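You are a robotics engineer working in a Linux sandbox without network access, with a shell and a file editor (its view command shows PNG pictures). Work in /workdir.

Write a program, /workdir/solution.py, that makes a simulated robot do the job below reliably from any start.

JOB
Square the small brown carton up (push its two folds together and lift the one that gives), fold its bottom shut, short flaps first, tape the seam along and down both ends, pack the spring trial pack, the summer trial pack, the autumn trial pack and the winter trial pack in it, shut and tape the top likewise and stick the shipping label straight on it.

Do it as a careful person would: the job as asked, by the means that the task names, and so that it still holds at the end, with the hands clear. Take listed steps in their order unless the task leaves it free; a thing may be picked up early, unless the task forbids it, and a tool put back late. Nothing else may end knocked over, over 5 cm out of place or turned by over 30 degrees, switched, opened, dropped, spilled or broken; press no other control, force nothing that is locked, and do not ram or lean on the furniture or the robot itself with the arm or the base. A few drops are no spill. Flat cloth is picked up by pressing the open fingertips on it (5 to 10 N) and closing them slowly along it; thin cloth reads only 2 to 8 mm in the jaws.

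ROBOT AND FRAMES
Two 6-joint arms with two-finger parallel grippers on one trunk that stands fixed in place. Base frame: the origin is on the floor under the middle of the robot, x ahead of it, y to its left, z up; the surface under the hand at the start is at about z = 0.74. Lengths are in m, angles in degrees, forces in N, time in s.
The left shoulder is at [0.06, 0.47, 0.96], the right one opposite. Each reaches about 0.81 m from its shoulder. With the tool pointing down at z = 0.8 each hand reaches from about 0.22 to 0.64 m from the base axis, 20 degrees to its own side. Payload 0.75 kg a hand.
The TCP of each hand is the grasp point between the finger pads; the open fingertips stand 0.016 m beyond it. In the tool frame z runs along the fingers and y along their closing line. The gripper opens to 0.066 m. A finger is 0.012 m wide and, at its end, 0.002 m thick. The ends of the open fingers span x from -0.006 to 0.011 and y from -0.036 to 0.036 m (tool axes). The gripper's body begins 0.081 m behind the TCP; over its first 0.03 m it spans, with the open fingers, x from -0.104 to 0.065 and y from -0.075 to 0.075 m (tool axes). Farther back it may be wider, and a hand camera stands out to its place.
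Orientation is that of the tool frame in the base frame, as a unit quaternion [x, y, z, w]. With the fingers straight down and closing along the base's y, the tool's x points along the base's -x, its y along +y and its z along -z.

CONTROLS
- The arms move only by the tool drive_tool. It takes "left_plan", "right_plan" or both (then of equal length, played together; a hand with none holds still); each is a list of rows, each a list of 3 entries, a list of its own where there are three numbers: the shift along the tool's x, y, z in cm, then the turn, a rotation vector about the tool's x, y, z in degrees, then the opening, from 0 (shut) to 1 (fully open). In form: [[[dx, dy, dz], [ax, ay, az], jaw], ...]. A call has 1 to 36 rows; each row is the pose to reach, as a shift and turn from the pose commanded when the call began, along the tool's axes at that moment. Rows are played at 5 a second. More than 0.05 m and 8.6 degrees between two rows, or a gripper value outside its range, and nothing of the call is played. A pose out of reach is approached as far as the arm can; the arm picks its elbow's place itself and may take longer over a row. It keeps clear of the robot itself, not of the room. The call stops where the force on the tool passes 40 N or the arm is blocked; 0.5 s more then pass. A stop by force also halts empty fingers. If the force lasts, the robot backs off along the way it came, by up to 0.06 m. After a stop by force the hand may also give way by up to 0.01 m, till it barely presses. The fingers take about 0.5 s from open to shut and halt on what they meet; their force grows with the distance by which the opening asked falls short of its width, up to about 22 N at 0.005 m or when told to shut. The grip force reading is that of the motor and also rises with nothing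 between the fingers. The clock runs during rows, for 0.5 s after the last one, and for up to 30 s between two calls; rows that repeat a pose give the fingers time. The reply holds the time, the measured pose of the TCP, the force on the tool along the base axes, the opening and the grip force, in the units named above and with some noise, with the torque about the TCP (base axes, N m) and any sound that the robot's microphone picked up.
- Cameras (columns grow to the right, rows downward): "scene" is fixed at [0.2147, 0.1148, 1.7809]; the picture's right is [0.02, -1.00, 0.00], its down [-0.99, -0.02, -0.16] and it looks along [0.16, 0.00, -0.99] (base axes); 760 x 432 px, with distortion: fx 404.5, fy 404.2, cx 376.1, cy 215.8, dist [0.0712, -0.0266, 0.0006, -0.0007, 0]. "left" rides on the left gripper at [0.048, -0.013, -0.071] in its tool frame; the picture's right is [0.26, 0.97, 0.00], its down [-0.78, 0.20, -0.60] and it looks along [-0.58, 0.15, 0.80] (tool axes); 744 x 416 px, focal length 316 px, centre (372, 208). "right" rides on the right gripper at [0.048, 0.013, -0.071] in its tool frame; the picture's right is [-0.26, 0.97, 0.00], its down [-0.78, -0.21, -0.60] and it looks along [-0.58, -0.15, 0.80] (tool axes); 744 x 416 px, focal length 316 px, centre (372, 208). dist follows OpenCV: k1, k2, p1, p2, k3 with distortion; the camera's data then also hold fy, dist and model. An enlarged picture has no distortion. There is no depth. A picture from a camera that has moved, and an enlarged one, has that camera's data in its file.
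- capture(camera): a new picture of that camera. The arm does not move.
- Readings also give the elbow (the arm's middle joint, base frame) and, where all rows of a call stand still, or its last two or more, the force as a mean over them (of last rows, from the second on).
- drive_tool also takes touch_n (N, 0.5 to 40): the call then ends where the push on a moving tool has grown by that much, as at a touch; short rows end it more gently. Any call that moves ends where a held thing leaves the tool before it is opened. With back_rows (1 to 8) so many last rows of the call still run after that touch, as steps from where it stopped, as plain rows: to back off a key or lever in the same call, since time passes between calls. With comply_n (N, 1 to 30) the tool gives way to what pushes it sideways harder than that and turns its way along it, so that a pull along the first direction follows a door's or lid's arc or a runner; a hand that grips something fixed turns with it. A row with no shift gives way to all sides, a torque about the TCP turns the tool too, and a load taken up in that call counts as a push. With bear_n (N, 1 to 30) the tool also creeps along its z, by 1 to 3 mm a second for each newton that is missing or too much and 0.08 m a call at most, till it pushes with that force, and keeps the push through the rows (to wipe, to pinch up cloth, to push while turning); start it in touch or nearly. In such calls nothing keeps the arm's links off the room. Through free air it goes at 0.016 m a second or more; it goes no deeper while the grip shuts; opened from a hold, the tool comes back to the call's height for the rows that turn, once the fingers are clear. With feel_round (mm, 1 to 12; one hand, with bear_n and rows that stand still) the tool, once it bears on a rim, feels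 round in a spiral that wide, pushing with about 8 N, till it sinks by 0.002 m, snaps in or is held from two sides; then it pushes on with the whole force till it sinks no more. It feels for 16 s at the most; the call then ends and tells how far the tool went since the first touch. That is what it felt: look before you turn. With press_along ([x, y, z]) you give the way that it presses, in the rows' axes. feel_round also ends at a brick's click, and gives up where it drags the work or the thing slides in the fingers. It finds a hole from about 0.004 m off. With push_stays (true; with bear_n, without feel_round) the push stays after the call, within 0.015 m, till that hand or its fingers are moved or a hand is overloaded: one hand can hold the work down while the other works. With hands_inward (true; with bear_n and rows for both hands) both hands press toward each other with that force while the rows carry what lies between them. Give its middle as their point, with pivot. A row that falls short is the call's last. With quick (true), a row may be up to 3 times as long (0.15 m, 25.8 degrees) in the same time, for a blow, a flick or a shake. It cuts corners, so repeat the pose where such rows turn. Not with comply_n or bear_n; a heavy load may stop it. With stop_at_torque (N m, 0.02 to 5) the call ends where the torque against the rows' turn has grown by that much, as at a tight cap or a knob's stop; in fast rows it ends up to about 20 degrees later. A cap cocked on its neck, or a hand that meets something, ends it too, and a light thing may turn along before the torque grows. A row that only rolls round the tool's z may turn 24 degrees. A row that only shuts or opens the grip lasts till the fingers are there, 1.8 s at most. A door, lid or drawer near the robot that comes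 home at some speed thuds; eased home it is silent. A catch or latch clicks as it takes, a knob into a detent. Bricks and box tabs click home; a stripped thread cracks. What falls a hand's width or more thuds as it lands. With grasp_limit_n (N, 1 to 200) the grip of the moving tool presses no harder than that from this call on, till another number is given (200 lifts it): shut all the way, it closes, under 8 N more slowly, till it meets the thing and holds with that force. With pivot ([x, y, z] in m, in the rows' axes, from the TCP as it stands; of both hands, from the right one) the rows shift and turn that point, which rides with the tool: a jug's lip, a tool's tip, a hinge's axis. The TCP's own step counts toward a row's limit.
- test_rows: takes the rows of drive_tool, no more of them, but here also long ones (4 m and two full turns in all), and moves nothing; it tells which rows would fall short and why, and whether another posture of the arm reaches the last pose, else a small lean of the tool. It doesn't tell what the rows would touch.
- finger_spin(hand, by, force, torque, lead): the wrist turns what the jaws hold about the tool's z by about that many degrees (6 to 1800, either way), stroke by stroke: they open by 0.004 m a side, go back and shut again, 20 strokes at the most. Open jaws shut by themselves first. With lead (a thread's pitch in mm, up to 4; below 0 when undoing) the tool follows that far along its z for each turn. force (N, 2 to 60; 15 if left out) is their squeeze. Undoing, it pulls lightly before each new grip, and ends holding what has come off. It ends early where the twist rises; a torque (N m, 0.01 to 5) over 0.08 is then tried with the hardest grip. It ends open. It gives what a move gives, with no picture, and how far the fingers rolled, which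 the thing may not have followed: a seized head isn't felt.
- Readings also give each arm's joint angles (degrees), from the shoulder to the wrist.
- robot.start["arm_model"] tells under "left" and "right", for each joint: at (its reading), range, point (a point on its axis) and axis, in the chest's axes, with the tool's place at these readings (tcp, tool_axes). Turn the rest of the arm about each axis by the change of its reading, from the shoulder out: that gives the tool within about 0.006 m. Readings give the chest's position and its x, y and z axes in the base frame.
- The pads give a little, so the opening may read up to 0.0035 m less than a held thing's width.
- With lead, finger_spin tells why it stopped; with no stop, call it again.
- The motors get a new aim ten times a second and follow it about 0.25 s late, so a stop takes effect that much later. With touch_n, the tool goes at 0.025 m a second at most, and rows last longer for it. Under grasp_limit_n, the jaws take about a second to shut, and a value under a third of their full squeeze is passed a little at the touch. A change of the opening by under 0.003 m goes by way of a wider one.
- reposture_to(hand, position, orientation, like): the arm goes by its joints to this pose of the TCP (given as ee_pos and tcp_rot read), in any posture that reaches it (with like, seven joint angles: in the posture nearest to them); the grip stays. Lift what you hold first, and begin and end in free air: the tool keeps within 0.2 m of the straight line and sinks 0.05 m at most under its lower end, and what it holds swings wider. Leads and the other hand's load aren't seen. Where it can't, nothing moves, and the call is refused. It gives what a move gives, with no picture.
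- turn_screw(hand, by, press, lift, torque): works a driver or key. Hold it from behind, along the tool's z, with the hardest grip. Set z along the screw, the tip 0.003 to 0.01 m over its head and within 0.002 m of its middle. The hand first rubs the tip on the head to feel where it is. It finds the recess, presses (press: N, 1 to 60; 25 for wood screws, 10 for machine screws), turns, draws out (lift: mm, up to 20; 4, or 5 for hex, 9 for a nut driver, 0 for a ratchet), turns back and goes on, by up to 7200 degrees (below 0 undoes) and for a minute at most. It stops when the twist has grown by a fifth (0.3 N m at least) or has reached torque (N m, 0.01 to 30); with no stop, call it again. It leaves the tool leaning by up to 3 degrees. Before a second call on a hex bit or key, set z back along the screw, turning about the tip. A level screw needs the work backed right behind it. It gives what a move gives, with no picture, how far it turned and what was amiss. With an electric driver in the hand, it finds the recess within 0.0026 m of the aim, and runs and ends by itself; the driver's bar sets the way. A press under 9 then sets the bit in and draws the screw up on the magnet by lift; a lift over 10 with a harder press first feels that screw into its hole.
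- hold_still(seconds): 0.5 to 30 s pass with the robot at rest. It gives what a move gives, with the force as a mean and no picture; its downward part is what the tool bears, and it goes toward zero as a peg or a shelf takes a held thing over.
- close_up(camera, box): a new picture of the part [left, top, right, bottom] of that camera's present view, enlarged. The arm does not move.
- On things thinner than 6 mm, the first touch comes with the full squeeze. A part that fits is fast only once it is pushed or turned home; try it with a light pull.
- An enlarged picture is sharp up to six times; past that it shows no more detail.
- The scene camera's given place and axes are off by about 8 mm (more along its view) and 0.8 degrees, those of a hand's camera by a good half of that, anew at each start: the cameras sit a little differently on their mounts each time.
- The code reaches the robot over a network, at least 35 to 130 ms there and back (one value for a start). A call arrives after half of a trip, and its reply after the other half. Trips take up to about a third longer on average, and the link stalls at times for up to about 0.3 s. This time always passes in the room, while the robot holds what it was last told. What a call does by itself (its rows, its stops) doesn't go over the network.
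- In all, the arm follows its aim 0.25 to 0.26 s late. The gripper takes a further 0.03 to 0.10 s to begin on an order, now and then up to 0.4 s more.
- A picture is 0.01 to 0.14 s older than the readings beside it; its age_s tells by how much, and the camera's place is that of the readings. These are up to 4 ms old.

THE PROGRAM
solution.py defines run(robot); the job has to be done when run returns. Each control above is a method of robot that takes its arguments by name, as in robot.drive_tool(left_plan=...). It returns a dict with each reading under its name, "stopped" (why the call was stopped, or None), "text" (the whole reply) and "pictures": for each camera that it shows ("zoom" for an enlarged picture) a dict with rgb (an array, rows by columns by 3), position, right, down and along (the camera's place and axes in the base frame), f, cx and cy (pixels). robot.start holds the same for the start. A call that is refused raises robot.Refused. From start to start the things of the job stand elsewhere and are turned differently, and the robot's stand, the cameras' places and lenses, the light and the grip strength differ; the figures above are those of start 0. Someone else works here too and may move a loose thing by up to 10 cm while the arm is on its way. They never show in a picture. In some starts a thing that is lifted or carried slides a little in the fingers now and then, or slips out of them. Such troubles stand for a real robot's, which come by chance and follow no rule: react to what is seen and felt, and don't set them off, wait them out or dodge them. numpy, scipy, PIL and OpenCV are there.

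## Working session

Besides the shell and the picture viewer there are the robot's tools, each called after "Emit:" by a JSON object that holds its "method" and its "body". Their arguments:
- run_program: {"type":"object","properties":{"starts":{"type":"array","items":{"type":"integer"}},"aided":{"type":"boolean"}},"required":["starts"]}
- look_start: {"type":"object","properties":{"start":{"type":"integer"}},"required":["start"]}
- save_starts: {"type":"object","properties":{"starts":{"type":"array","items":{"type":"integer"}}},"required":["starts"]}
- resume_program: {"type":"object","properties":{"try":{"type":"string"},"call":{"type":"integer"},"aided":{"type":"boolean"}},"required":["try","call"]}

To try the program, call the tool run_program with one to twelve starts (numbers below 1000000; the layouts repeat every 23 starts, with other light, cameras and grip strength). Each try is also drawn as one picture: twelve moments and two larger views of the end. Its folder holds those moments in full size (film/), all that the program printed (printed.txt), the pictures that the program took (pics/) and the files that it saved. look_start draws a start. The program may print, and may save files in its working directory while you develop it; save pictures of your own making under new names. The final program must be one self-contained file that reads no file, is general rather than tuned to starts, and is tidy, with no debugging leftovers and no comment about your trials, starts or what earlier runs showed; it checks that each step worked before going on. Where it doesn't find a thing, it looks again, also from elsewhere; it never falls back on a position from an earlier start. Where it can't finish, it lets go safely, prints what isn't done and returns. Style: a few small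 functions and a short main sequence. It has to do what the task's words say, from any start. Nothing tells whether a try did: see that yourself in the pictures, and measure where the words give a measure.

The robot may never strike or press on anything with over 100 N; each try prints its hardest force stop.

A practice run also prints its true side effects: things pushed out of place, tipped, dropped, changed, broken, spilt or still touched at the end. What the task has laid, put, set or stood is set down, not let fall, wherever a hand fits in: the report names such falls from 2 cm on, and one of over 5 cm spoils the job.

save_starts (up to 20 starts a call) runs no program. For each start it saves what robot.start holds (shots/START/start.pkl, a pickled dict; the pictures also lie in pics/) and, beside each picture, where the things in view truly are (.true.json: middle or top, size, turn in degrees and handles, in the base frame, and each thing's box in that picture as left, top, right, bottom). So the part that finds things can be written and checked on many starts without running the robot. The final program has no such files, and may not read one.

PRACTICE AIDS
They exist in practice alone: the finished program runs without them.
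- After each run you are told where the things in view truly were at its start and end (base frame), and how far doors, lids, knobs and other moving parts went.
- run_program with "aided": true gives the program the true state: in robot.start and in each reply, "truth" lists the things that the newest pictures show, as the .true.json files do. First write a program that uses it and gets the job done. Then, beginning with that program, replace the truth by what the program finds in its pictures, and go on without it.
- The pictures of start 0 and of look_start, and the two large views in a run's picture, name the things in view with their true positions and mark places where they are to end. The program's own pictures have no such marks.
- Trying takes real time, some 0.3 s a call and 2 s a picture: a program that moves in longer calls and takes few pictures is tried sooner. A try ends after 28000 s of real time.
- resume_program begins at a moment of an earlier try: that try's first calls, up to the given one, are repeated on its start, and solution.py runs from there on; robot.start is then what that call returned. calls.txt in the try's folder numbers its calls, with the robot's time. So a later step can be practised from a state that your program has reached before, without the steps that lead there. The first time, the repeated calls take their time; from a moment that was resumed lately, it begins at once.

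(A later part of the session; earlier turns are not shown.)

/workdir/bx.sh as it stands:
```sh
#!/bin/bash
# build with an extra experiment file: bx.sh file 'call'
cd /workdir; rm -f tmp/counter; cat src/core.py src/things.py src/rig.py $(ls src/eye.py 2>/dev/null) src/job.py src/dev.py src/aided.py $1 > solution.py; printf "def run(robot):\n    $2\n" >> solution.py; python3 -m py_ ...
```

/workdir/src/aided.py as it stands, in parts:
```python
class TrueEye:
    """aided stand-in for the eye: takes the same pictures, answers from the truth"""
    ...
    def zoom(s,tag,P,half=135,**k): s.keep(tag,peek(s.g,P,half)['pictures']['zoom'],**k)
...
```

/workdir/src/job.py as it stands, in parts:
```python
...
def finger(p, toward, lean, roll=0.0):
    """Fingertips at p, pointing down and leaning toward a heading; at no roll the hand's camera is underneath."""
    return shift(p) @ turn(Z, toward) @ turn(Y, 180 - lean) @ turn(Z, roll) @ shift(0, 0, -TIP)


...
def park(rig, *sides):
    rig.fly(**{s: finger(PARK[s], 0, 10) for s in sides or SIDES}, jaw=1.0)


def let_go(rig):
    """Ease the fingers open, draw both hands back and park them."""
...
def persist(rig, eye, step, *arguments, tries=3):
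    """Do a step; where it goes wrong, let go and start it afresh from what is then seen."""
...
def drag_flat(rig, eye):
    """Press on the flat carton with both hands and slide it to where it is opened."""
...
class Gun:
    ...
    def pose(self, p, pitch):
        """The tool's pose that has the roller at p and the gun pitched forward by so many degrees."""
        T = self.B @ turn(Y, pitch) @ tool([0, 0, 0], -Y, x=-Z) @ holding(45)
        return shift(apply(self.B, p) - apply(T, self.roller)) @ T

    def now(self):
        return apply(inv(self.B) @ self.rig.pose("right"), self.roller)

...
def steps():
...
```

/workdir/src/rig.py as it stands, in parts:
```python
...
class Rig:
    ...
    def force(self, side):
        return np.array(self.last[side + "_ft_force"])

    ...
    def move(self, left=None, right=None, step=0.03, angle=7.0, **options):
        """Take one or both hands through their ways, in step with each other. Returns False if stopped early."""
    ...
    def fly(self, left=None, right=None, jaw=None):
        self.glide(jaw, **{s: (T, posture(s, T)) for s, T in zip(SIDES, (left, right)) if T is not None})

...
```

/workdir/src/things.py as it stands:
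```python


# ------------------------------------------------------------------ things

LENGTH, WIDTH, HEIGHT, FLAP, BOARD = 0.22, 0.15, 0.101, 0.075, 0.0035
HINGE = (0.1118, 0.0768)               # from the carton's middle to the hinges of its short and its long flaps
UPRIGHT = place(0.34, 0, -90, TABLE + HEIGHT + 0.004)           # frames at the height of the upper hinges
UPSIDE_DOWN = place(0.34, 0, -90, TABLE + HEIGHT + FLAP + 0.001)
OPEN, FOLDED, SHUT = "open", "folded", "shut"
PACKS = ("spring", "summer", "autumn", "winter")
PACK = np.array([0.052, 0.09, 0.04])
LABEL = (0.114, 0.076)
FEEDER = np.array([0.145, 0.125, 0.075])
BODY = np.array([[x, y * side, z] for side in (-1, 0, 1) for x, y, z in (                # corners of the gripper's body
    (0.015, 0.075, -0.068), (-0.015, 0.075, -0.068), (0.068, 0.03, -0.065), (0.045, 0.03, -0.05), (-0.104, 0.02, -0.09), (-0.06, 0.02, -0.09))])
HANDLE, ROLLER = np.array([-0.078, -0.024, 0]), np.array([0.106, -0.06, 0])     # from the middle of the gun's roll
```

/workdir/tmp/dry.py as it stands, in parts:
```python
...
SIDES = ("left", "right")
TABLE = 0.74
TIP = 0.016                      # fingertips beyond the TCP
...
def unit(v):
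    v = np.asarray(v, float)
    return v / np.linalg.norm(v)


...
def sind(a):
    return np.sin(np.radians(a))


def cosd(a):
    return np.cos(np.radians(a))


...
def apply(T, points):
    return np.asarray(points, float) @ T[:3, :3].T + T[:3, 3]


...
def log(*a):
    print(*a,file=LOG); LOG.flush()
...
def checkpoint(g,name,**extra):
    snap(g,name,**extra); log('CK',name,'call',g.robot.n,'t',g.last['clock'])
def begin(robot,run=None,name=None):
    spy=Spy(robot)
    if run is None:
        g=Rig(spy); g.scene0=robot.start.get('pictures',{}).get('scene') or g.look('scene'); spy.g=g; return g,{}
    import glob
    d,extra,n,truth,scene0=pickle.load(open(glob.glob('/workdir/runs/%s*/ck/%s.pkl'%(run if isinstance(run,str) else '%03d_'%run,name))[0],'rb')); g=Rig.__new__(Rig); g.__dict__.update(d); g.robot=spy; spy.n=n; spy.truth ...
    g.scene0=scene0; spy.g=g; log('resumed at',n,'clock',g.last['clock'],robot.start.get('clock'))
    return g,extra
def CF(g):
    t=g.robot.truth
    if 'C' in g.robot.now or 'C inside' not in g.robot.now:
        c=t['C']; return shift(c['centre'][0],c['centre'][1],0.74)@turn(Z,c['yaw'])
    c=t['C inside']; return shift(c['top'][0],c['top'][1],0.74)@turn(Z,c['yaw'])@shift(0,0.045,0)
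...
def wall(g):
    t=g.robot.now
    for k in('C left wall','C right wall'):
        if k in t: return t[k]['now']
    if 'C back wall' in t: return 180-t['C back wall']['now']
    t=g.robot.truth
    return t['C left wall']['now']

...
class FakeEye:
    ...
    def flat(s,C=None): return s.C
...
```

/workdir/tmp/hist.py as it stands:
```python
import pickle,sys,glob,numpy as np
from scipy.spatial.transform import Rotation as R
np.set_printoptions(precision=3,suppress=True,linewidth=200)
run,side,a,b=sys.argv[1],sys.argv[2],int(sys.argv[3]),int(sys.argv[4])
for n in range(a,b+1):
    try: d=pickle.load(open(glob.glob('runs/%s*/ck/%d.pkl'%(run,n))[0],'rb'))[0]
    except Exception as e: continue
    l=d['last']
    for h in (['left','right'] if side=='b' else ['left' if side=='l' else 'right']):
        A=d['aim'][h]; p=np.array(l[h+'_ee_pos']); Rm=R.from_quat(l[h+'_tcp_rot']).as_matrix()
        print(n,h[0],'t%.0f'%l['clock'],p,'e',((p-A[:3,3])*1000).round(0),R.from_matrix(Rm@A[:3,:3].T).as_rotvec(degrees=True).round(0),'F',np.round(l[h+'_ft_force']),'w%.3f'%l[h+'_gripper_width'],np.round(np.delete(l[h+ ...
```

```bash
cd /workdir && grep -n -B25 -A12 hands_inward runs/046_start11/solution.py | cut -c1-200 | tail -60; cat runs/046_start11/log.txt | cut -c1-250 | head -40; for r in runs/07[7-9]*; do echo "#### $r"; sed -n '/== 4/,/== 5/p' $r/log.txt | grep -v tube | cut -c1-130 | head -30; done
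```

```text
652-    gun.to(-0.108,0.022,-25,tries=0); gun.to(-0.14,0.012,-60); see('corner')
653-    gun.to(-0.135,-0.008,-60,tries=1)
654-    gun.to(-0.125,-0.008,-60,(0.035,0),0); see('far wall',0)
655-    gun.to(-0.125,-0.058,-60,(0.035,0),1); see('down')
656-    gun.to(-0.15,-0.055,-60,tries=0); gun.to(-0.16,0.07,-45,tries=0,step=0.015); see('away',0)
657-    g.go('left',lifted(g.aim['left'],0.1),step=0.01); park(g,'left'); gun.to(-0.1,0.1,-20,tries=0,step=0.02); gun.to(0.17,0.1,0,tries=0,step=0.03); see('taped')
658-    checkpoint(g,'taped',gun=(gun.B,gun.H,gun.off),**ck)
659-def glide(g,side,T,q,rate=8.0):
660-    """Go to the pose T, which has the joint angles q, turning all joints evenly."""
661-    p=joints(side,g.aim[side],g.angles(side)); n=int(np.ceil(np.abs(q-p).max()/rate))
662-    return g.go(side,*[links(side,p+(q-p)*k/n)[2] for k in range(1,n)],T,step=0.045,angle=8.3)
663-def run(robot):
664-    g,x=begin(robot,'043','done'); g.look('scene'); B=BF(g); M=B@shift(0,0,-0.058)
665-    def f(s,T,t,inset=0.023,up=0,lean=38): return lifted(T@turn(X,-t)@finger([mirror(s)*(0.1135-inset),0,0],90+90*mirror(s),lean),up),1.0
666-    def see(tag):
667-        peek(g,[0.36,-0.1,0.85],130); t=g.robot.now['C inside']
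668-        log(tag,'t',g.last['clock'],t['top'],g.robot.now['C']['tilt'],[(g.pose(s)@shift(0,0,TIP))[2,3].round(4) for s in SIDES],g.force('left'),g.force('right'))
669-    try:
670-        both(g,f,(M,0,-0.03,0.12),(M,0,-0.025))
671-        for inset in (0.023,0.034):
672-            both(g,f,(M,0,inset),step=0.008); see('pinched')
673-            both(g,f,(M,0,inset,0.05),step=0.02); see('lifted')
674-            g.last=g.robot.hold_still(seconds=2); see('held')
675-            both(g,f,(M,0,inset,0.02),(M,0,-0.01,0.02),(M,0,-0.01),step=0.01); see('released')
676-        both(g,f,(M,0,0.008),step=0.008)
677:        both(g,f,*[(M,0,0.008)]*8,(M,0,0.008,0.05),step=0.02,hands_inward=True,bear_n=20); see('inward'); log(g.last['text'])
678-        g.last=g.robot.hold_still(seconds=2); see('held')
679-    except Failed as e: log('FAILED',e); see('failed')
resumed at 188 clock 316.3 316.3
pinched t 324.3 [0.372, -0.13, 0.913] 90 [np.float64(0.8529), np.float64(0.8417)] [-11.4  13.6   1.5] [15.8 -5.  -1.7]
lifted t 325.6 [0.373, -0.128, 0.914] 93 [np.float64(0.8864), np.float64(0.8865)] [-6.9  6.  -3.5] [ 8.  -5.4 -3.1]
held t 328.2 [0.373, -0.128, 0.915] 93 [np.float64(0.8877), np.float64(0.8877)] [-7.7  6.6 -3. ] [10.  -6.1 -2.6]
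released t 331.1 [0.368, -0.127, 0.911] 90 [np.float64(0.8644), np.float64(0.8566)] [-0.5 -2.   2. ] [-0.1 -0.2  1.7]
pinched t 333.0 [0.371, -0.138, 0.912] 90 [np.float64(0.8493), np.float64(0.8428)] [-15.8  18.2   1.5] [19.1 -9.8 -1.7]
lifted t 334.3 [0.378, -0.126, 0.928] 105 [np.float64(0.88), np.float64(0.8869)] [-10.4   9.5  -3.7] [13.1 -8.7 -2.4]
held t 336.9 [0.379, -0.126, 0.928] 106 [np.float64(0.8814), np.float64(0.8885)] [-11.6   9.8  -3. ] [13.9 -9.  -2.7]
released t 340.0 [0.367, -0.128, 0.911] 90 [np.float64(0.8648), np.float64(0.856)] [ 0.6 -1.7  2.5] [ 0.6 -0.3  1. ]
inward t 344.1 [0.373, -0.13, 0.931] 102 [np.float64(0.8706), np.float64(0.8898)] [-13.7  11.8  -4.9] [ 14.1 -10.9  -1.6]
clock: 344.1
left_ee_pos: [0.2666, -0.0741, 0.8837]
left_tcp_rot: [0.366, 0.88, -0.092, 0.288]
left_ft_force: [-13.7, 11.8, -4.9]
left_moment: [0.07, 0.1, -0.39]
left_gripper_width: 0.0659
left_finger_force: 0.1
left_joint angles: [75.8, 33.3, 0.0, 82.5, -32.1, 38.9, 51.4]
left_elbow: [0.1137, 0.2642, 1.1764]
right_ee_pos: [0.4631, -0.2228, 0.9027]
right_tcp_rot: [0.884, -0.35, -0.29, -0.115]
right_ft_force: [14.1, -10.9, -1.6]
right_moment: [-0.11, -0.19, 0.59]
right_gripper_width: 0.0657
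right_finger_force: 0.0
right_joint angles: [18.8, 38.2, 0.0, 70.3, 31.4, 90.4, -123.2]
right_elbow: [0.2798, -0.393, 1.1567]
left joints allow a turn about the tool's z of: [220.0, -120.0]
right joints allow a turn about the tool's z of: [290.0, -50.0]
chest position: [-0.0, 0.0, 0.96]
chest axes: [[1.0, 0.0, 0.0], [0.0, 1.0, 0.0], [0.0, 0.0, 1.0]]
held t 346.8 [0.374, -0.13, 0.932] 103 [np.float64(0.8723), np.float64(0.8909)] [-15.2  12.   -5.5] [ 15.6 -12.1  -1.3]
#### runs/077_start10
== 4 squaring the carton up
h 0.0024347206434311985
    0 2 [ 0.398 -0.055] -86 [-10  24  16] [ -2 -20   2]
span 0.006673732808503086
    28 21 [ 0.403 -0.059] -87 [ 0 17 14] [ -1 -24   3]
    36 24 [ 0.405 -0.056] -86 [ 3 11 12] [  1 -21  -2]
    46 24 [ 0.406 -0.052] -85 [-1 14 14] [  1 -22  -1]
  #64 drive_tool: stopped in row 3 (right hand): the arm was blocked (hand on something outside); the comman | 
PRINT square up: stopped in row 3 (right hand): the arm was blocked (hand on something outside); the commanded pose is now the mea
h 0.0027536771704990137
    0 2 [ 0.416 -0.049] -86 [-10  24  15] [ -4 -19   6]
span 0.006227933913766748
    28 19 [ 0.421 -0.053] -87 [ 1 14 13] [ -2 -23   3]
  #84 drive_tool: stopped in row 1 (right hand): the arm was blocked (hand on something outside); the comman | 
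PRINT square up: stopped in row 1 (right hand): the arm was blocked (hand on something outside); the commanded pose is now the mea
GAVE UP squaring the carton up stopped in row 1 (right hand): the arm was blocked (hand on something outside); the commanded pose 
#### runs/077_start11
== 4 squaring the carton up
h 0.0020632932771780244
    0 2 [ 0.402 -0.063] -89 [-10  26  13] [ -6 -22  14]
span 0.00627043447850123
    28 19 [ 0.411 -0.065] -91 [ 5 11 10] [ -1 -23   3]
    36 24 [ 0.412 -0.062] -91 [ 4 11  9] [  0 -19  -1]
    46 35 [ 0.415 -0.061] -91 [ 2 12 11] [ -4 -19   8]
    60 52 [ 0.416 -0.06 ] -90 [ 2 11  6] [ -4 -18  16]
    74 72 [ 0.416 -0.06 ] -90 [ 1 11  5] [ -3 -12  20]
    50 44 [ 0.413 -0.059] -90 [5 1 5] [ 5 -2  3]
    22.2 26 [ 0.412 -0.07 ] -88 [-3  9  9] [-4 -9  5]
    45 46 [ 0.415 -0.07 ] -88 [-2 10 10] [ -1 -11   6]
    60 56 [ 0.418 -0.069] -87 [-3 10 10] [ -2 -15   8]
    72 60 [ 0.421 -0.068] -86 [-3 11 11] [ -2 -19  10]
    83 64 [ 0.425 -0.066] -85 [-4 13 11] [ -3 -23  14]
    84 40 [0.401 0.011] -88 [ 3 -3 -2] [ 0 -1  1]
    140 34 [0.396 0.126] -87 [ 4 -2 -3] [-3 -4  2]
PRINT square up: the carton has sprung back
PRINT square up: the table is not under the fingers
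GAVE UP squaring the carton up the table is not under the fingers
#### runs/077_start14
== 4 squaring the carton up
h 0.004166821555258604
    0 2 [ 0.456 -0.055] -87 [-8 17  9] [ -4 -17   9]
span 0.004595143045128092
    28 18 [ 0.462 -0.054] -89 [ 6 10  8] [ -1 -17   0]
    36 25 [ 0.466 -0.049] -90 [8 6 8] [ -1 -14   1]
    46 34 [ 0.466 -0.049] -90 [ 5 10 10] [ -2 -15   3]
    60 49 [ 0.467 -0.048] -89 [ 0 13 14] [ -3 -17   9]
    74 71 [ 0.469 -0.049] -89 [-2 14  9] [ -2 -11  12]
    50 44 [ 0.465 -0.048] -89 [2 4 3] [ 6 -2  3]
    19.30000000000001 23 [ 0.457 -0.059] -87 [0 2 4] [-4 -4  3]
    45 43 [ 0.46 -0.06] -86 [-6 10 14] [ 0 -7  0]
    60 54 [ 0.463 -0.061] -86 [-6 12 16] [ -2 -10   2]
    72 60 [ 0.466 -0.061] -85 [-6 13 16] [ -2 -14   2]
    83 69 [ 0.47  -0.061] -84 [-8 15 18] [ -2 -14   4]
    84 41 [0.45  0.014] -86 [ 4 -2 -3] [-3 -1  0]
    140 38 [0.444 0.131] -86 [ 4 -2 -2] [-5 -4  0]
PRINT square up: the carton has sprung back
PRINT square up: the table is not under the fingers
GAVE UP squaring the carton up the table is not under the fingers
#### runs/077_start20
== 4 squaring the carton up
h 0.0024499158560753465
    0 2 [ 0.405 -0.042] -90 [-7 21 12] [ -5 -21   5]
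span 0.007175629422875751
    28 20 [ 0.412 -0.042] -92 [ 4 12 11] [ -3 -20   3]
    36 21 [ 0.413 -0.038] -92 [ 4 10 11] [ -1 -19  -2]
    46 21 [ 0.415 -0.036] -91 [-1 13 13] [ -1 -20   0]
    60 49 [ 0.419 -0.035] -91 [ 3  6 13] [ 0 -9  1]
    74 68 [ 0.42  -0.037] -92 [-5 19 24] [ -3 -13  10]
    50 44 [ 0.416 -0.036] -93 [2 1 6] [ 4 -1 -1]
    13.5 21 [ 0.411 -0.035] -90 [0 3 0] [-3 -7  3]
    45 42 [ 0.416 -0.029] -90 [0 8 2] [ -3 -10   5]
    60 56 [ 0.418 -0.029] -89 [-2  9  4] [ -3 -14   6]
    72 61 [ 0.421 -0.028] -88 [-2 10  4] [ -5 -18   9]
    83 63 [ 0.426 -0.027] -85 [-3 11  4] [ -7 -26  14]
    84 38 [0.411 0.064] -91 [ 2 -1 -2] [-2 -2  0]
    140 39 [0.427 0.142] -94 [ 2 -1 -2] [ -8 -17  13]
PRINT square up: the carton has sprung back
  #89 drive_tool: stopped in row 3 (left hand): the force on the tool passed its limit at 40 N (the readings | 
PRINT square up: the table is not under the fingers
GAVE UP squaring the carton up the table is not under the fingers
#### runs/078_start10
== 4 squaring the carton up
h 0.0023536402981158
    0 2 [ 0.387 -0.055] -85 [-12  29  18] [ -2 -21   6]
span 0.009645925490714247
    28 22 [ 0.393 -0.059] -86 [-1 20 16] [  4 -23   4]
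    36 24 [ 0.391 -0.052] -86 [ 0 13 13] [  5 -21   0]
  #48 drive_tool: stopped in row 4 (right hand): the arm was blocked; the commanded pose is now the measured | 
PRINT square up: stopped in row 4 (right hand): the arm was blocked; the commanded pose is now the measured one
h 0.0026060963941185733
    0 3 [ 0.395 -0.041] -87 [-11  27  18] [  1 -22   3]
span 0.011743124597667853
    28 24 [ 0.401 -0.045] -88 [ 0 19 16] [  4 -22   6]
    36 24 [ 0.399 -0.037] -89 [ 1 14 14] [  5 -22  -1]
    48 25 [ 0.401 -0.036] -88 [-3 17 16] [  0 -24  -2]
  #77 drive_tool: stopped in row 1 (right hand): the arm was blocked (hand on something outside); the comman | 
PRINT square up: stopped in row 1 (right hand): the arm was blocked (hand on something outside); the commanded pose is now the mea
GAVE UP squaring the carton up stopped in row 1 (right hand): the arm was blocked (hand on something outside); the commanded pose 
#### runs/078_start11
== 4 squaring the carton up
h 0.0020622129866232353
    0 2 [ 0.402 -0.062] -89 [-9 26 14] [ -4 -22  14]
span 0.006978139077723544
    28 22 [ 0.412 -0.063] -90 [ 3 15 12] [  2 -22   5]
    36 24 [ 0.414 -0.054] -90 [ 2 12 11] [  4 -20   1]
    48 38 [ 0.416 -0.052] -91 [-1 17 18] [ -2 -18   6]
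    60 50 [ 0.417 -0.052] -91 [-6 24 22] [ -6 -21  14]
    76 83 [ 0.403 -0.076] -89 [1 3 4] [-4 -3  1]
    50 52 [ 0.405 -0.072] -88 [ 2 -2  0] [1 0 0]
    70 69 [ 0.412 -0.078] -88 [-3  7  9] [ 0 -7  2]
    82 84 [ 0.411 -0.079] -88 [1 3 1] [-2 -4  2]
0.2267292067395166
    90 93 [ 0.412 -0.079] -87 [-1  6  2] [-7 -8 22]
    91 94 [ 0.412 -0.079] -87 [ 4 -2 -2] [-3 -3 17]
    140 135 [ 0.42 -0.06] -88 [4 0 0] [ -7 -11  20]
CK s5 call 93 t 143.4
== 5 standing it on end
#### runs/078_start14
== 4 squaring the carton up
h 0.0026859695981685805
    0 2 [ 0.454 -0.049] -88 [-8 18  8] [ -5 -14   4]
span 0.010201098858874491
    28 22 [ 0.463 -0.048] -89 [5 9 8] [  4 -12   0]
    36 11 [ 0.464 -0.044] -88 [5 6 8] [  5 -15  -1]
    48 9 [ 0.464 -0.042] -88 [3 9 8] [  1 -16  -1]
  #76 drive_tool: stopped in row 4 (right hand): the arm was blocked; the commanded pose is now the measured | 
PRINT square up: stopped in row 4 (right hand): the arm was blocked; the commanded pose is now the measured one
h 0.0022678623620264737
    0 3 [ 0.474 -0.037] -86 [-8 16  7] [ -2 -12   0]
span 0.011213458590818515
    28 22 [ 0.482 -0.038] -87 [4 8 8] [  6 -11  -1]
    36 9 [ 0.483 -0.032] -86 [6 7 7] [  6 -12  -2]
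    48 5 [ 0.484 -0.029] -86 [2 9 9] [  0 -15   0]
    60 5 [ 0.489 -0.022] -85 [-1 13  6] [  0 -19   3]
  #107 drive_tool: stopped in row 3 (right hand): the arm was blocked (hand on something outside); the comman | 
PRINT square up: stopped in row 3 (right hand): the arm was blocked (hand on something outside); the commanded pose is now the mea
GAVE UP squaring the carton up stopped in row 3 (right hand): the arm was blocked (hand on something outside); the commanded pose 
#### runs/078_start20
== 4 squaring the carton up
h 0.0024270444758692777
    0 2 [ 0.406 -0.042] -90 [-8 21 11] [ -3 -19   1]
span 0.0093300092881492
    28 24 [ 0.414 -0.042] -92 [ 5 11  9] [  3 -18   3]
    36 21 [ 0.415 -0.032] -92 [ 3 11 12] [  2 -19  -2]
    48 19 [ 0.417 -0.03 ] -91 [-1 14 10] [ -2 -23   0]
    60 24 [ 0.425 -0.022] -92 [-1 19 11] [ -1 -25   1]
  #46 drive_tool: stopped in row 5 (left hand): the force on the tool passed its limit at 43 N (the readings | 
PRINT square up: stopped in row 5 (left hand): the force on the tool passed its limit at 43 N (the readings are from after the sto
    70 72 [0.433 0.003] -94 [ 1  5 10] [-4 -6  1]
    82 85 [0.435 0.001] -93 [1 4 8] [-2 -6  2]
0.23370233432505214
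    90 92 [0.438 0.002] -92 [-1  6 13] [-2 -5 20]
    91 92 [0.438 0.002] -92 [ 3 -1 -3] [-1 -4 20]
  #67 drive_tool: stopped in row 17 (right hand): the force on the tool passed its limit at 41 N (the readin | 
PRINT square up: stopped in row 17 (right hand): the force on the tool passed its limit at 41 N (the readings are from after the s
GAVE UP squaring the carton up stopped in row 17 (right hand): the force on the tool passed its limit at 41 N (the readings are fr
#### runs/079_start10
== 4 squaring the carton up
h 0.0026403756697349623
    0 2 [ 0.39  -0.055] -85 [-12  28  16] [  0 -20   6]
span 0.005113472928409968
    28 17 [ 0.4   -0.071] -88 [-3 21 10] [  2 -19  -4]
    35 15 [ 0.402 -0.072] -87 [-9 31 20] [  5 -21   0]
  #47 drive_tool: stopped in row 2 (left hand): the force on the tool passed its limit at 40 N (the readings | 
PRINT square up: stopped in row 2 (left hand): the force on the tool passed its limit at 40 N (the readings are from after the sto
h 0.004414692083544947
    0 2 [ 0.402 -0.055] -87 [-12  24  17] [ -4 -21  10]
span 0.005859003386330663
    28 18 [ 0.412 -0.069] -90 [ 0 19 11] [  1 -17  -2]
    35 15 [ 0.413 -0.068] -90 [-7 28 16] [  6 -19   0]
  #82 drive_tool: stopped in row 2 (left hand): the force on the tool passed its limit at 42 N (the readings | 
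PRINT square up: stopped in row 2 (left hand): the force on the tool passed its limit at 42 N (the readings are from after the sto
GAVE UP squaring the carton up stopped in row 2 (left hand): the force on the tool passed its limit at 42 N (the readings are from
#### runs/079_start11
== 4 squaring the carton up
h 0.01019459924620203
    0 2 [ 0.397 -0.029] -89 [-4  5  0] [-1 -1  1]
span 0.020375250765400588
    28 2 [ 0.397 -0.029] -89 [ 1 -1  2] [ 0  0 -3]
    35 2 [ 0.397 -0.029] -89 [-2  4  3] [ 3  2 -3]
    42 2 [ 0.397 -0.029] -89 [-4  4  2] [ 4  1 -3]
    52 2 [ 0.397 -0.029] -89 [ 4 -6  3] [ 2  1 -2]
    62 2 [ 0.397 -0.029] -89 [ 2 -6  3] [ 1  0 -3]
    70 2 [ 0.398 -0.028] -89 [ 2 -4  2] [ 1  0 -3]
PRINT square up: the carton has sprung back
h 0.011176051224241035
    0 2 [0.407 0.006] -93 [-3  4  2] [-3 -3  1]
span 0.01875851407480167
    28 2 [0.407 0.006] -93 [ 2 -1  2] [ 0 -1 -3]
    35 2 [0.407 0.006] -93 [0 1 2] [ 4  2 -2]
    42 2 [0.407 0.006] -93 [-3  3  2] [ 4  1 -2]
    52 2 [0.407 0.006] -93 [ 1 -1  1] [ 2  1 -2]
    62 2 [0.407 0.006] -93 [ 1 -2  1] [ 0  1 -3]
    70 2 [0.407 0.006] -93 [ 1 -1  2] [-1  0 -3]
PRINT square up: the carton has sprung back
GAVE UP squaring the carton up the carton has sprung back
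#### runs/079_start14
== 4 squaring the carton up
h 0.004742078915011216
    0 2 [ 0.454 -0.052] -87 [-10  18  10] [ -3 -15   6]
span 0.004345326691292117
    28 16 [ 0.464 -0.063] -91 [ 2 14  5] [  0 -13  -3]
    35 2 [ 0.465 -0.062] -90 [-10  26  14] [  6 -14  -1]
    42 2 [ 0.47  -0.068] -91 [-11  26  13] [  6 -14   0]
    52 2 [ 0.473 -0.069] -90 [-2 20 15] [  3 -22   2]
  #90 drive_tool: stopped in row 3 (right hand): the arm was blocked; the commanded pose is now the measured | 
PRINT square up: stopped in row 3 (right hand): the arm was blocked; the commanded pose is now the measured one
h 0.0027273715303183232
    0 2 [ 0.455 -0.046] -89 [-6 16  6] [ -4 -15   5]
span 0.0036983391237932484
    28 16 [ 0.464 -0.057] -93 [ 3 13  2] [  0 -13  -3]
    35 2 [ 0.466 -0.057] -92 [-7 24 10] [  4 -14   0]
    42 2 [ 0.472 -0.064] -93 [-6 25 12] [  5 -14   0]
    52 2 [ 0.474 -0.064] -92 [-1 20 13] [  0 -22   2]
  #126 drive_tool: stopped in row 3 (right hand): the arm was blocked; the commanded pose is now the measured | 
PRINT square up: stopped in row 3 (right hand): the arm was blocked; the commanded pose is now the measured one
GAVE UP squaring the carton up stopped in row 3 (right hand): the arm was blocked; the commanded pose is now the measured one
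#### runs/079_start20
== 4 squaring the carton up
h 0.009470256854103964
    0 2 [ 0.403 -0.01 ] -92 [-2  4  1] [-2 -2  1]
span 0.01751173880981355
    28 2 [ 0.403 -0.01 ] -92 [ 1 -1  2] [ 0  0 -2]
    35 2 [ 0.403 -0.01 ] -92 [-3  5  4] [ 4  2 -2]
    42 2 [ 0.404 -0.012] -92 [-3  4  3] [ 4  1 -1]
    52 2 [ 0.404 -0.012] -92 [ 3 -5  2] [ 3  2 -2]
    62 2 [ 0.404 -0.011] -92 [ 2 -4  2] [ 0 -1 -4]
    70 2 [ 0.408 -0.008] -93 [ 1 -1  0] [ 1  1 -2]
PRINT square up: the carton has sprung back
h 0.0048692347499394995
    0 2 [ 0.418 -0.036] -92 [-7 20 15] [ -7 -21  11]
span 0.0027961965969862113
    28 2 [ 0.429 -0.043] -96 [ 2 18  8] [ -2 -16  -2]
h 0.0054844894374055375
    0 2 [ 0.431 -0.033] -94 [-6 20 11] [ -5 -21   4]
span 0.002287304104384824
    28 2 [ 0.441 -0.042] -97 [ 2 19  9] [ -1 -18  -2]
h 0.002673559985454821
    0 2 [ 0.44  -0.034] -94 [-5 20 10] [ -6 -20   6]
span 0.006082691374902971
    28 18 [ 0.449 -0.046] -98 [ 1 18  6] [ -1 -16  -3]
    35 14 [ 0.45  -0.046] -97 [-5 24 14] [  4 -15  -1]
    42 12 [ 0.454 -0.051] -98 [-9 32 21] [  3 -18   0]
    52 17 [ 0.457 -0.052] -97 [-5 28 20] [  1 -27   3]
    62 49 [ 0.457 -0.058] -99 [ 0 20 17] [ -4 -18  12]
    70 59 [ 0.458 -0.059] -99 [-3 23 17] [ -4 -15  13]
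PRINT square up: the carton has sprung back
GAVE UP squaring the carton up the carton has sprung back
#### runs/079_start8
== 4 squaring the carton up
  #59 drive_tool: stopped in row 10 (left hand): the force on the tool passed its limit at 40 N (the reading | 
PRINT square up: stopped in row 10 (left hand): the force on the tool passed its limit at 40 N (the readings are from after the st
h 0.004612819490860898
    0 2 [ 0.415 -0.062] -86 [-13  27  18] [ -4 -21  10]
span 0.0006498612862934072
    28 2 [ 0.426 -0.074] -89 [-2 23 17] [  1 -20  -1]
h 0.0015183895338186648
    0 2 [ 0.422 -0.059] -87 [-10  25  13] [ -5 -19  10]
span 0.003157767257318922
    28 16 [ 0.432 -0.074] -90 [-2 21 12] [  2 -19  -3]
    35 12 [ 0.434 -0.073] -89 [-9 29 17] [  5 -17  -1]
  #88 drive_tool: stopped in row 2 (left hand): the force on the tool passed its limit at 40 N (the readings | 
PRINT square up: stopped in row 2 (left hand): the force on the tool passed its limit at 40 N (the readings are from after the sto
GAVE UP squaring the carton up stopped in row 2 (left hand): the force on the tool passed its limit at 40 N (the readings are from
```

```bash
cd /workdir && cat tmp/dm.py; ls runs/080_start14/data | tail -32 | tr '\n' ' '; python3 tmp/dm.py 080_start14 note 3 600 9 15
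```

```text
# montage of recorded data pictures: dm.py run pattern cols width [first last]
import sys,glob,pickle,cv2,numpy as np,re
from PIL import Image
run,pat,cols,w=sys.argv[1],sys.argv[2],int(sys.argv[3]),int(sys.argv[4]); a,b=(int(sys.argv[5]),int(sys.argv[6])) if len(sys.argv)>5 else (0,9999)
ims=[]
for f in sorted(glob.glob('runs/%s*/data/*.pkl'%run)):
    n=int(f.split('/')[-1][:4])
    if not re.search(pat,f.split('/')[-1]) or not a<=n<=b: continue
    d=pickle.load(open(f,'rb')); im=cv2.imdecode(d['pic']['rgb'],1); im=cv2.resize(im,(w,int(w*0.568)),interpolation=cv2.INTER_AREA)
    g=np.percentile(im,97); im=np.clip(im*(230/max(g,120)),0,255).astype(np.uint8)
    cv2.putText(im,'%s %d %s'%(f.split('/')[1][4:].replace('start',''),n,d.get('note',d['tag'])),(3,14),0,0.5,(255,255,0),1); ims.append(im)
while len(ims)%cols: ims.append(ims[0]*0)
Image.fromarray(np.vstack([np.hstack(ims[i:i+cols]) for i in range(0,len(ims),cols)])).save('tmp/a.png'); print(len(ims))
0052_tube.pkl 0054_tube.pkl 0061_scene.pkl 0062_tube.pkl 0064_tube.pkl 0076_note.pkl 0078_note.pkl 0082_note.pkl 0084_note.pkl 0086_note.pkl 0088_note.pkl 0090_note.pkl 0092_note.pkl 0094_note.pkl 0098_scene.pkl 0099_tube.pkl 0101_tube.pkl 0105_note.pkl 0107_note.pkl 0109_note.pkl 0111_note.pkl 0113_note.pkl 0118_scene.pkl 0119_tube.pkl 0120_scene.pkl 0121_tube.pkl 0123_tube.pkl 0127_note.pkl 0129_note.pkl 0131_note.pkl 0133_note.pkl 0135_note.pkl Traceback (most recent call last):
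  File "/workdir/tmp/dm.py", line 13, in <module>
    Image.fromarray(np.vstack([np.hstack(ims[i:i+cols]) for i in range(0,len(ims),cols)])).save('tmp/a.png'); print(len(ims))
                    ~~~~~~~~~^^^^^^^^^^^^^^^^^^^^^^^^^^^^^^^^^^^^^^^^^^^^^^^^^^^^^^^^^^^^
    return _nx.concatenate(arrs, 0, dtype=dtype, casting=casting)
           ~~~~~~~~~~~~~~~^^^^^^^^^^^^^^^^^^^^^^^^^^^^^^^^^^^^^^^
ValueError: need at least one array to concatenate
```

```bash
cd /workdir && python3 tmp/dm.py 080_start14 note 3 600 90 113 && python3 tmp/hist.py 080_start14 b 102 113 | cut -c1-220
```

```text
9
102 l t158 [0.45  0.073 0.772] e [-2.  2.  2.] [ 0.  0. -0.] F [-4.  3.  3.] w0.000 [ 35  44  90  65  36 -14] 
102 r t158 [ 0.486 -0.321  0.815] e [6. 1. 7.] [ 1. -1. -0.] F [ 1. -0.  2.] w0.066 [  6  32 100  40  53 -24] 
103 l t160 [0.45  0.073 0.751] e [-2.  1.  0.] [-0.  0. -1.] F [0. 2. 3.] w0.000 [ 35  47  90  69  35 -18] stopped in row 8 (left hand): the force 
103 r t160 [ 0.486 -0.321  0.813] e [6. 1. 5.] [ 1. -1. -1.] F [-1.  1. -1.] w0.066 [  6  32 100  40  53 -24] stopped in row 8 (left hand): the force 
104 l t166 [0.451 0.05  0.752] e [2. 9. 1.] [ 1.  0. -0.] F [-4.  6.  2.] w0.000 [ 37  49  86  65  34 -12] 
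104 r t166 [ 0.476 -0.212  0.894] e [ 14. -19.  -2.] [ 0. -0. -2.] F [ 0. -4. -1.] w0.066 [21 25 92 35 57  1] 
105 l t166 [0.451 0.05  0.752] e [2. 9. 1.] [ 1.  0. -0.] F [-4.  6.  2.] w0.000 [ 37  49  86  65  34 -12] 
105 r t166 [ 0.476 -0.212  0.894] e [ 14. -19.  -2.] [ 0. -0. -2.] F [ 0. -4. -1.] w0.066 [21 25 92 35 57  1] 
106 l t167 [0.453 0.052 0.751] e [ 5. 11.  1.] [1. 0. 0.] F [-3.  7.  3.] w0.000 [ 37  49  86  65  33 -12] 
106 r t167 [ 0.483 -0.193  0.91 ] e [ 21. -26.   8.] [ 1. -2. -3.] F [-3. -9.  3.] w0.066 [23 25 89 34 57  4] 
107 l t167 [0.453 0.052 0.751] e [ 5. 11.  1.] [1. 0. 0.] F [-3.  7.  3.] w0.000 [ 37  49  86  65  33 -12] 
107 r t167 [ 0.483 -0.193  0.91 ] e [ 21. -26.   8.] [ 1. -2. -3.] F [-3. -9.  3.] w0.066 [23 25 89 34 57  4] 
108 l t168 [0.453 0.052 0.751] e [ 5. 11.  1.] [1. 0. 0.] F [-4.  8.  3.] w0.000 [ 37  49  86  65  33 -12] 
108 r t168 [ 0.486 -0.185  0.916] e [ 25. -32.  13.] [ 1. -2. -3.] F [ -3. -12.   6.] w0.066 [24 25 88 33 57  6] 
109 l t168 [0.453 0.052 0.751] e [ 5. 11.  1.] [1. 0. 0.] F [-4.  8.  3.] w0.000 [ 37  49  86  65  33 -12] 
109 r t168 [ 0.486 -0.185  0.916] e [ 25. -32.  13.] [ 1. -2. -3.] F [ -3. -12.   6.] w0.066 [24 25 88 33 57  6] 
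110 l t170 [0.453 0.052 0.751] e [ 5. 11.  1.] [1. 0. 0.] F [-5.  9.  5.] w0.000 [ 37  49  86  65  33 -12] 
110 r t170 [ 0.492 -0.18   0.919] e [ 32. -41.  16.] [ 1. -3. -3.] F [ -4. -14.   8.] w0.066 [24 26 86 32 57  6] 
111 l t170 [0.453 0.052 0.751] e [ 5. 11.  1.] [1. 0. 0.] F [-5.  9.  5.] w0.000 [ 37  49  86  65  33 -12] 
111 r t170 [ 0.492 -0.18   0.919] e [ 32. -41.  16.] [ 1. -3. -3.] F [ -4. -14.   8.] w0.066 [24 26 86 32 57  6] 
112 l t171 [0.455 0.054 0.751] e [ 7. 13.  1.] [1. 0. 0.] F [-5. 11.  6.] w0.000 [ 36  49  86  65  34 -12] 
112 r t171 [ 0.499 -0.176  0.92 ] e [ 40. -50.  19.] [ 1. -4. -2.] F [ -4. -20.  11.] w0.066 [24 27 84 32 57  6] 
113 l t171 [0.455 0.054 0.751] e [ 7. 13.  1.] [1. 0. 0.] F [-5. 11.  6.] w0.000 [ 36  49  86  65  34 -12] 
113 r t171 [ 0.499 -0.176  0.92 ] e [ 40. -50.  19.] [ 1. -4. -2.] F [ -4. -20.  11.] w0.066 [24 27 84 32 57  6] 
```

View /workdir/tmp/a.png

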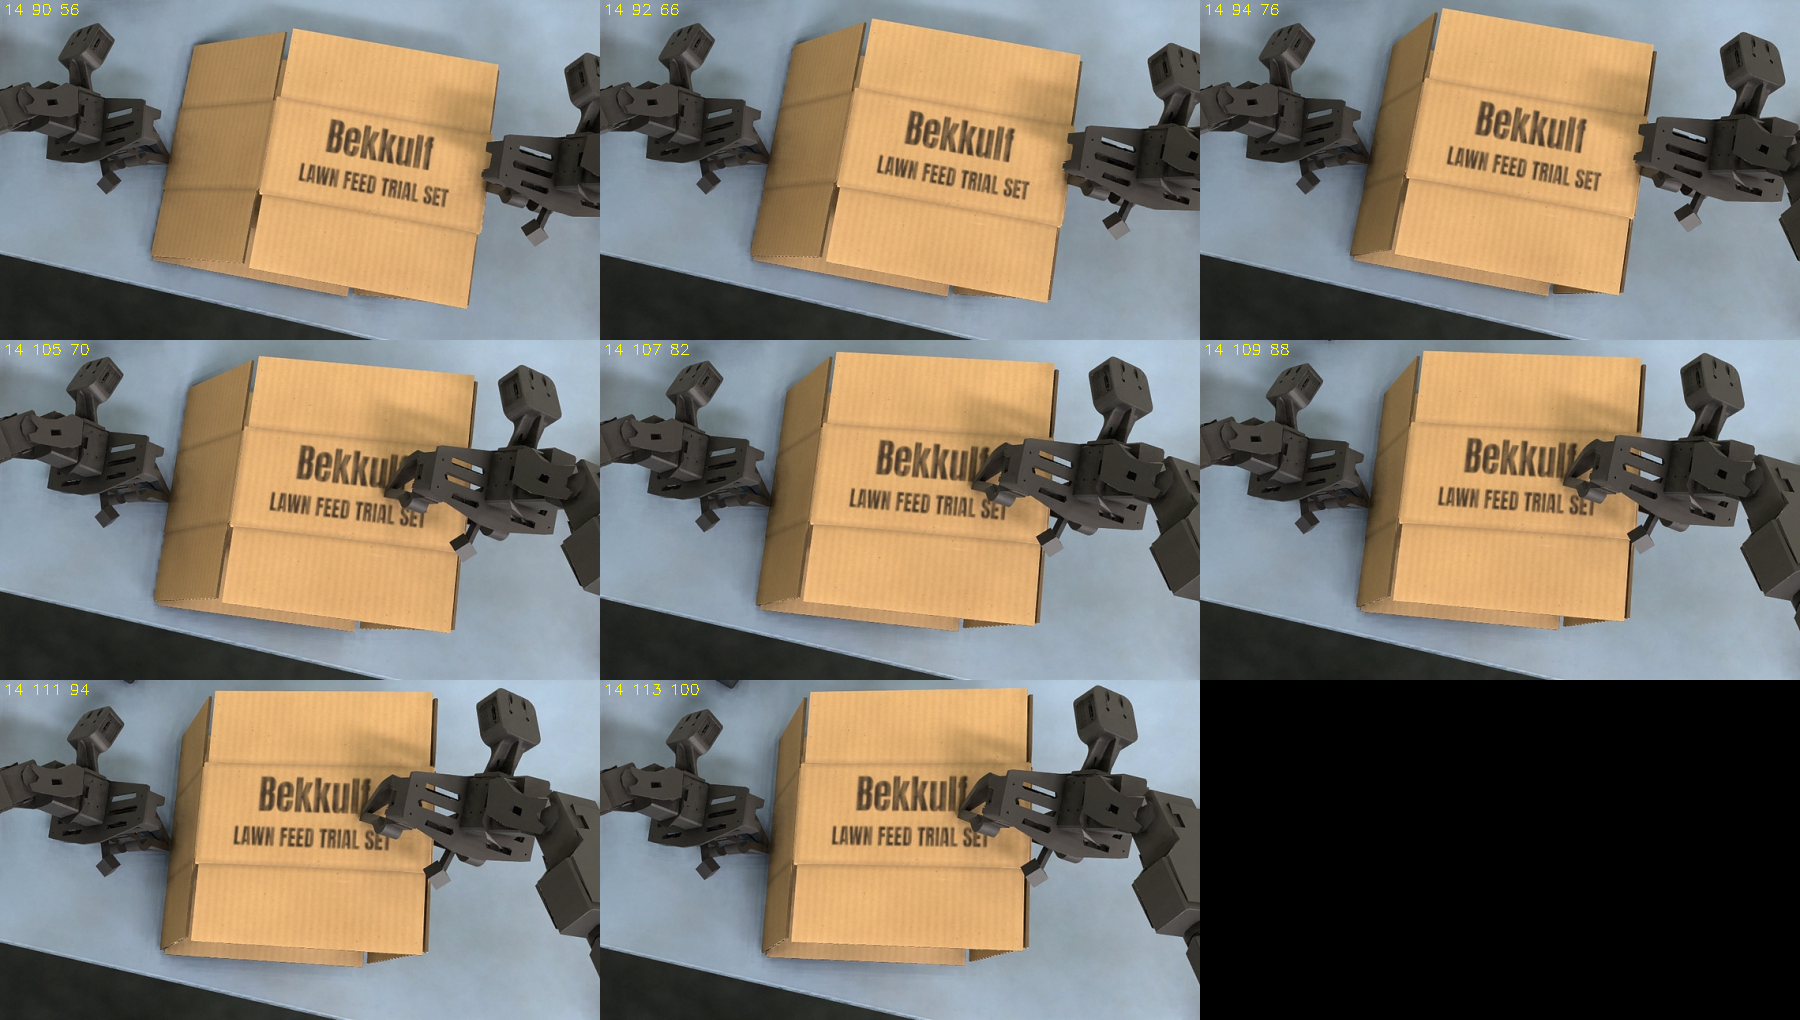

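```bash
cd /workdir && cat > tmp/opn.py <<'EOF'
def opn(robot):
    global OPENING
    g,x=begin(robot); eye=TrueEye(g); g.task='x'; park(g)
    OPENING=(0.345,-0.05,-90,0.07)
    for what,step,*a in steps()[:4]:
        try: persist(g,eye,step,*a,tries=1)
        except Failed: pass
    C=drag_flat(g,eye); checkpoint(g,'dragged')
    def L(push,z,lean): return C@finger([push-0.11,-0.5*max(push,0),z],0,lean,-90),0.0
    def R(push,z,a=0,lean=8):
        fold=np.array([0.11+0.15*cosd(a),0,0.15*sind(a)])
        return C@finger(fold-push*unit(fold+0.11*X)+[0,-0.2*max(push,0),z],180,lean,90),0.0
    def tipz(s): return apply(g.pose(s),[0,0,TIP])[2]
    for lean in (12,22,3,34):
      try:
        g.fly(L(-0.024,0.08,lean)[0],R(-0.024,0.08)[0],jaw=0.0); C=eye.flat(C)
        g.move(L(-0.024,0.015,lean),R(-0.024,0.015))
        g.move([L(-0.024,-0.014,lean),None],[R(-0.024,-0.012),None],step=0.005)
        z0={s:tipz(s) for s in SIDES}
        log('lean',lean,'table',{s:float(round(z0[s]-TABLE,4)) for s in SIDES},g.force('left'),g.force('right'))
        for hl,pr in ((0,30),(2.5,30),(0,20)):
            want={'left':z0['left']+hl/1000,'right':z0['right']+0.003}; zl,zr=want['left']-TABLE-0.004,want['right']-TABLE-0.003
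            g.move([L(-0.015,zl+0.016,lean),L(-0.01,zl,lean)],[R(-0.015,zr+0.016),R(-0.01,zr)],step=0.008)
            for _ in range(3):
                el,er=want['left']-tipz('left'),want['right']-tipz('right')
                if max(abs(el),abs(er)/2)<0.0008: break
                zl+=el; zr+=er; g.move(L(-0.01,zl,lean),R(-0.01,zr))
            pl=0.018*pr/30
            g.move([L(0.005,zl,lean),L(pl,zl,lean)],[R(0.007,zr),R(pr/1000,zr)],step=0.007); h2=[float(round(1000*(tipz(s)-z0[s]),1)) for s in SIDES]; F=[g.force(s).round().astype(int) for s in SIDES]
            g.move(L(pl,zl,lean),R(pr/1000,zr,12),step=0.008); h3=[float(round(1000*(tipz(s)-z0[s]),1)) for s in SIDES]
            eye.zoom('t',apply(C,[0.07,0,0.02]),165)
            log('  want',hl,pr,'h',h2,h3,'F',*F,[round(g.force(s)[1]) for s in SIDES],'WALL',wall(g),'tilt',g.robot.now.get('C',{}).get('tilt'))
            g.move([L(0.008,zl,lean),L(-0.018,zl+0.003,lean)],[R(0.01,zr,2),R(-0.018,zr)],step=0.01)
            eye.zoom('t',apply(C,[0.07,0,0.02]),165); C=CF(g)
            if wall(g)>2.05: log('   rest',wall(g))
        g.move(L(-0.024,0.08,lean),R(-0.024,0.08))
      except Failed as e:
        log('FAILED',e); let_go(g); C=eye.flat()
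EOF
./bx.sh tmp/opn.py 'opn(robot)'
```

```text
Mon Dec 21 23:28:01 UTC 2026
```

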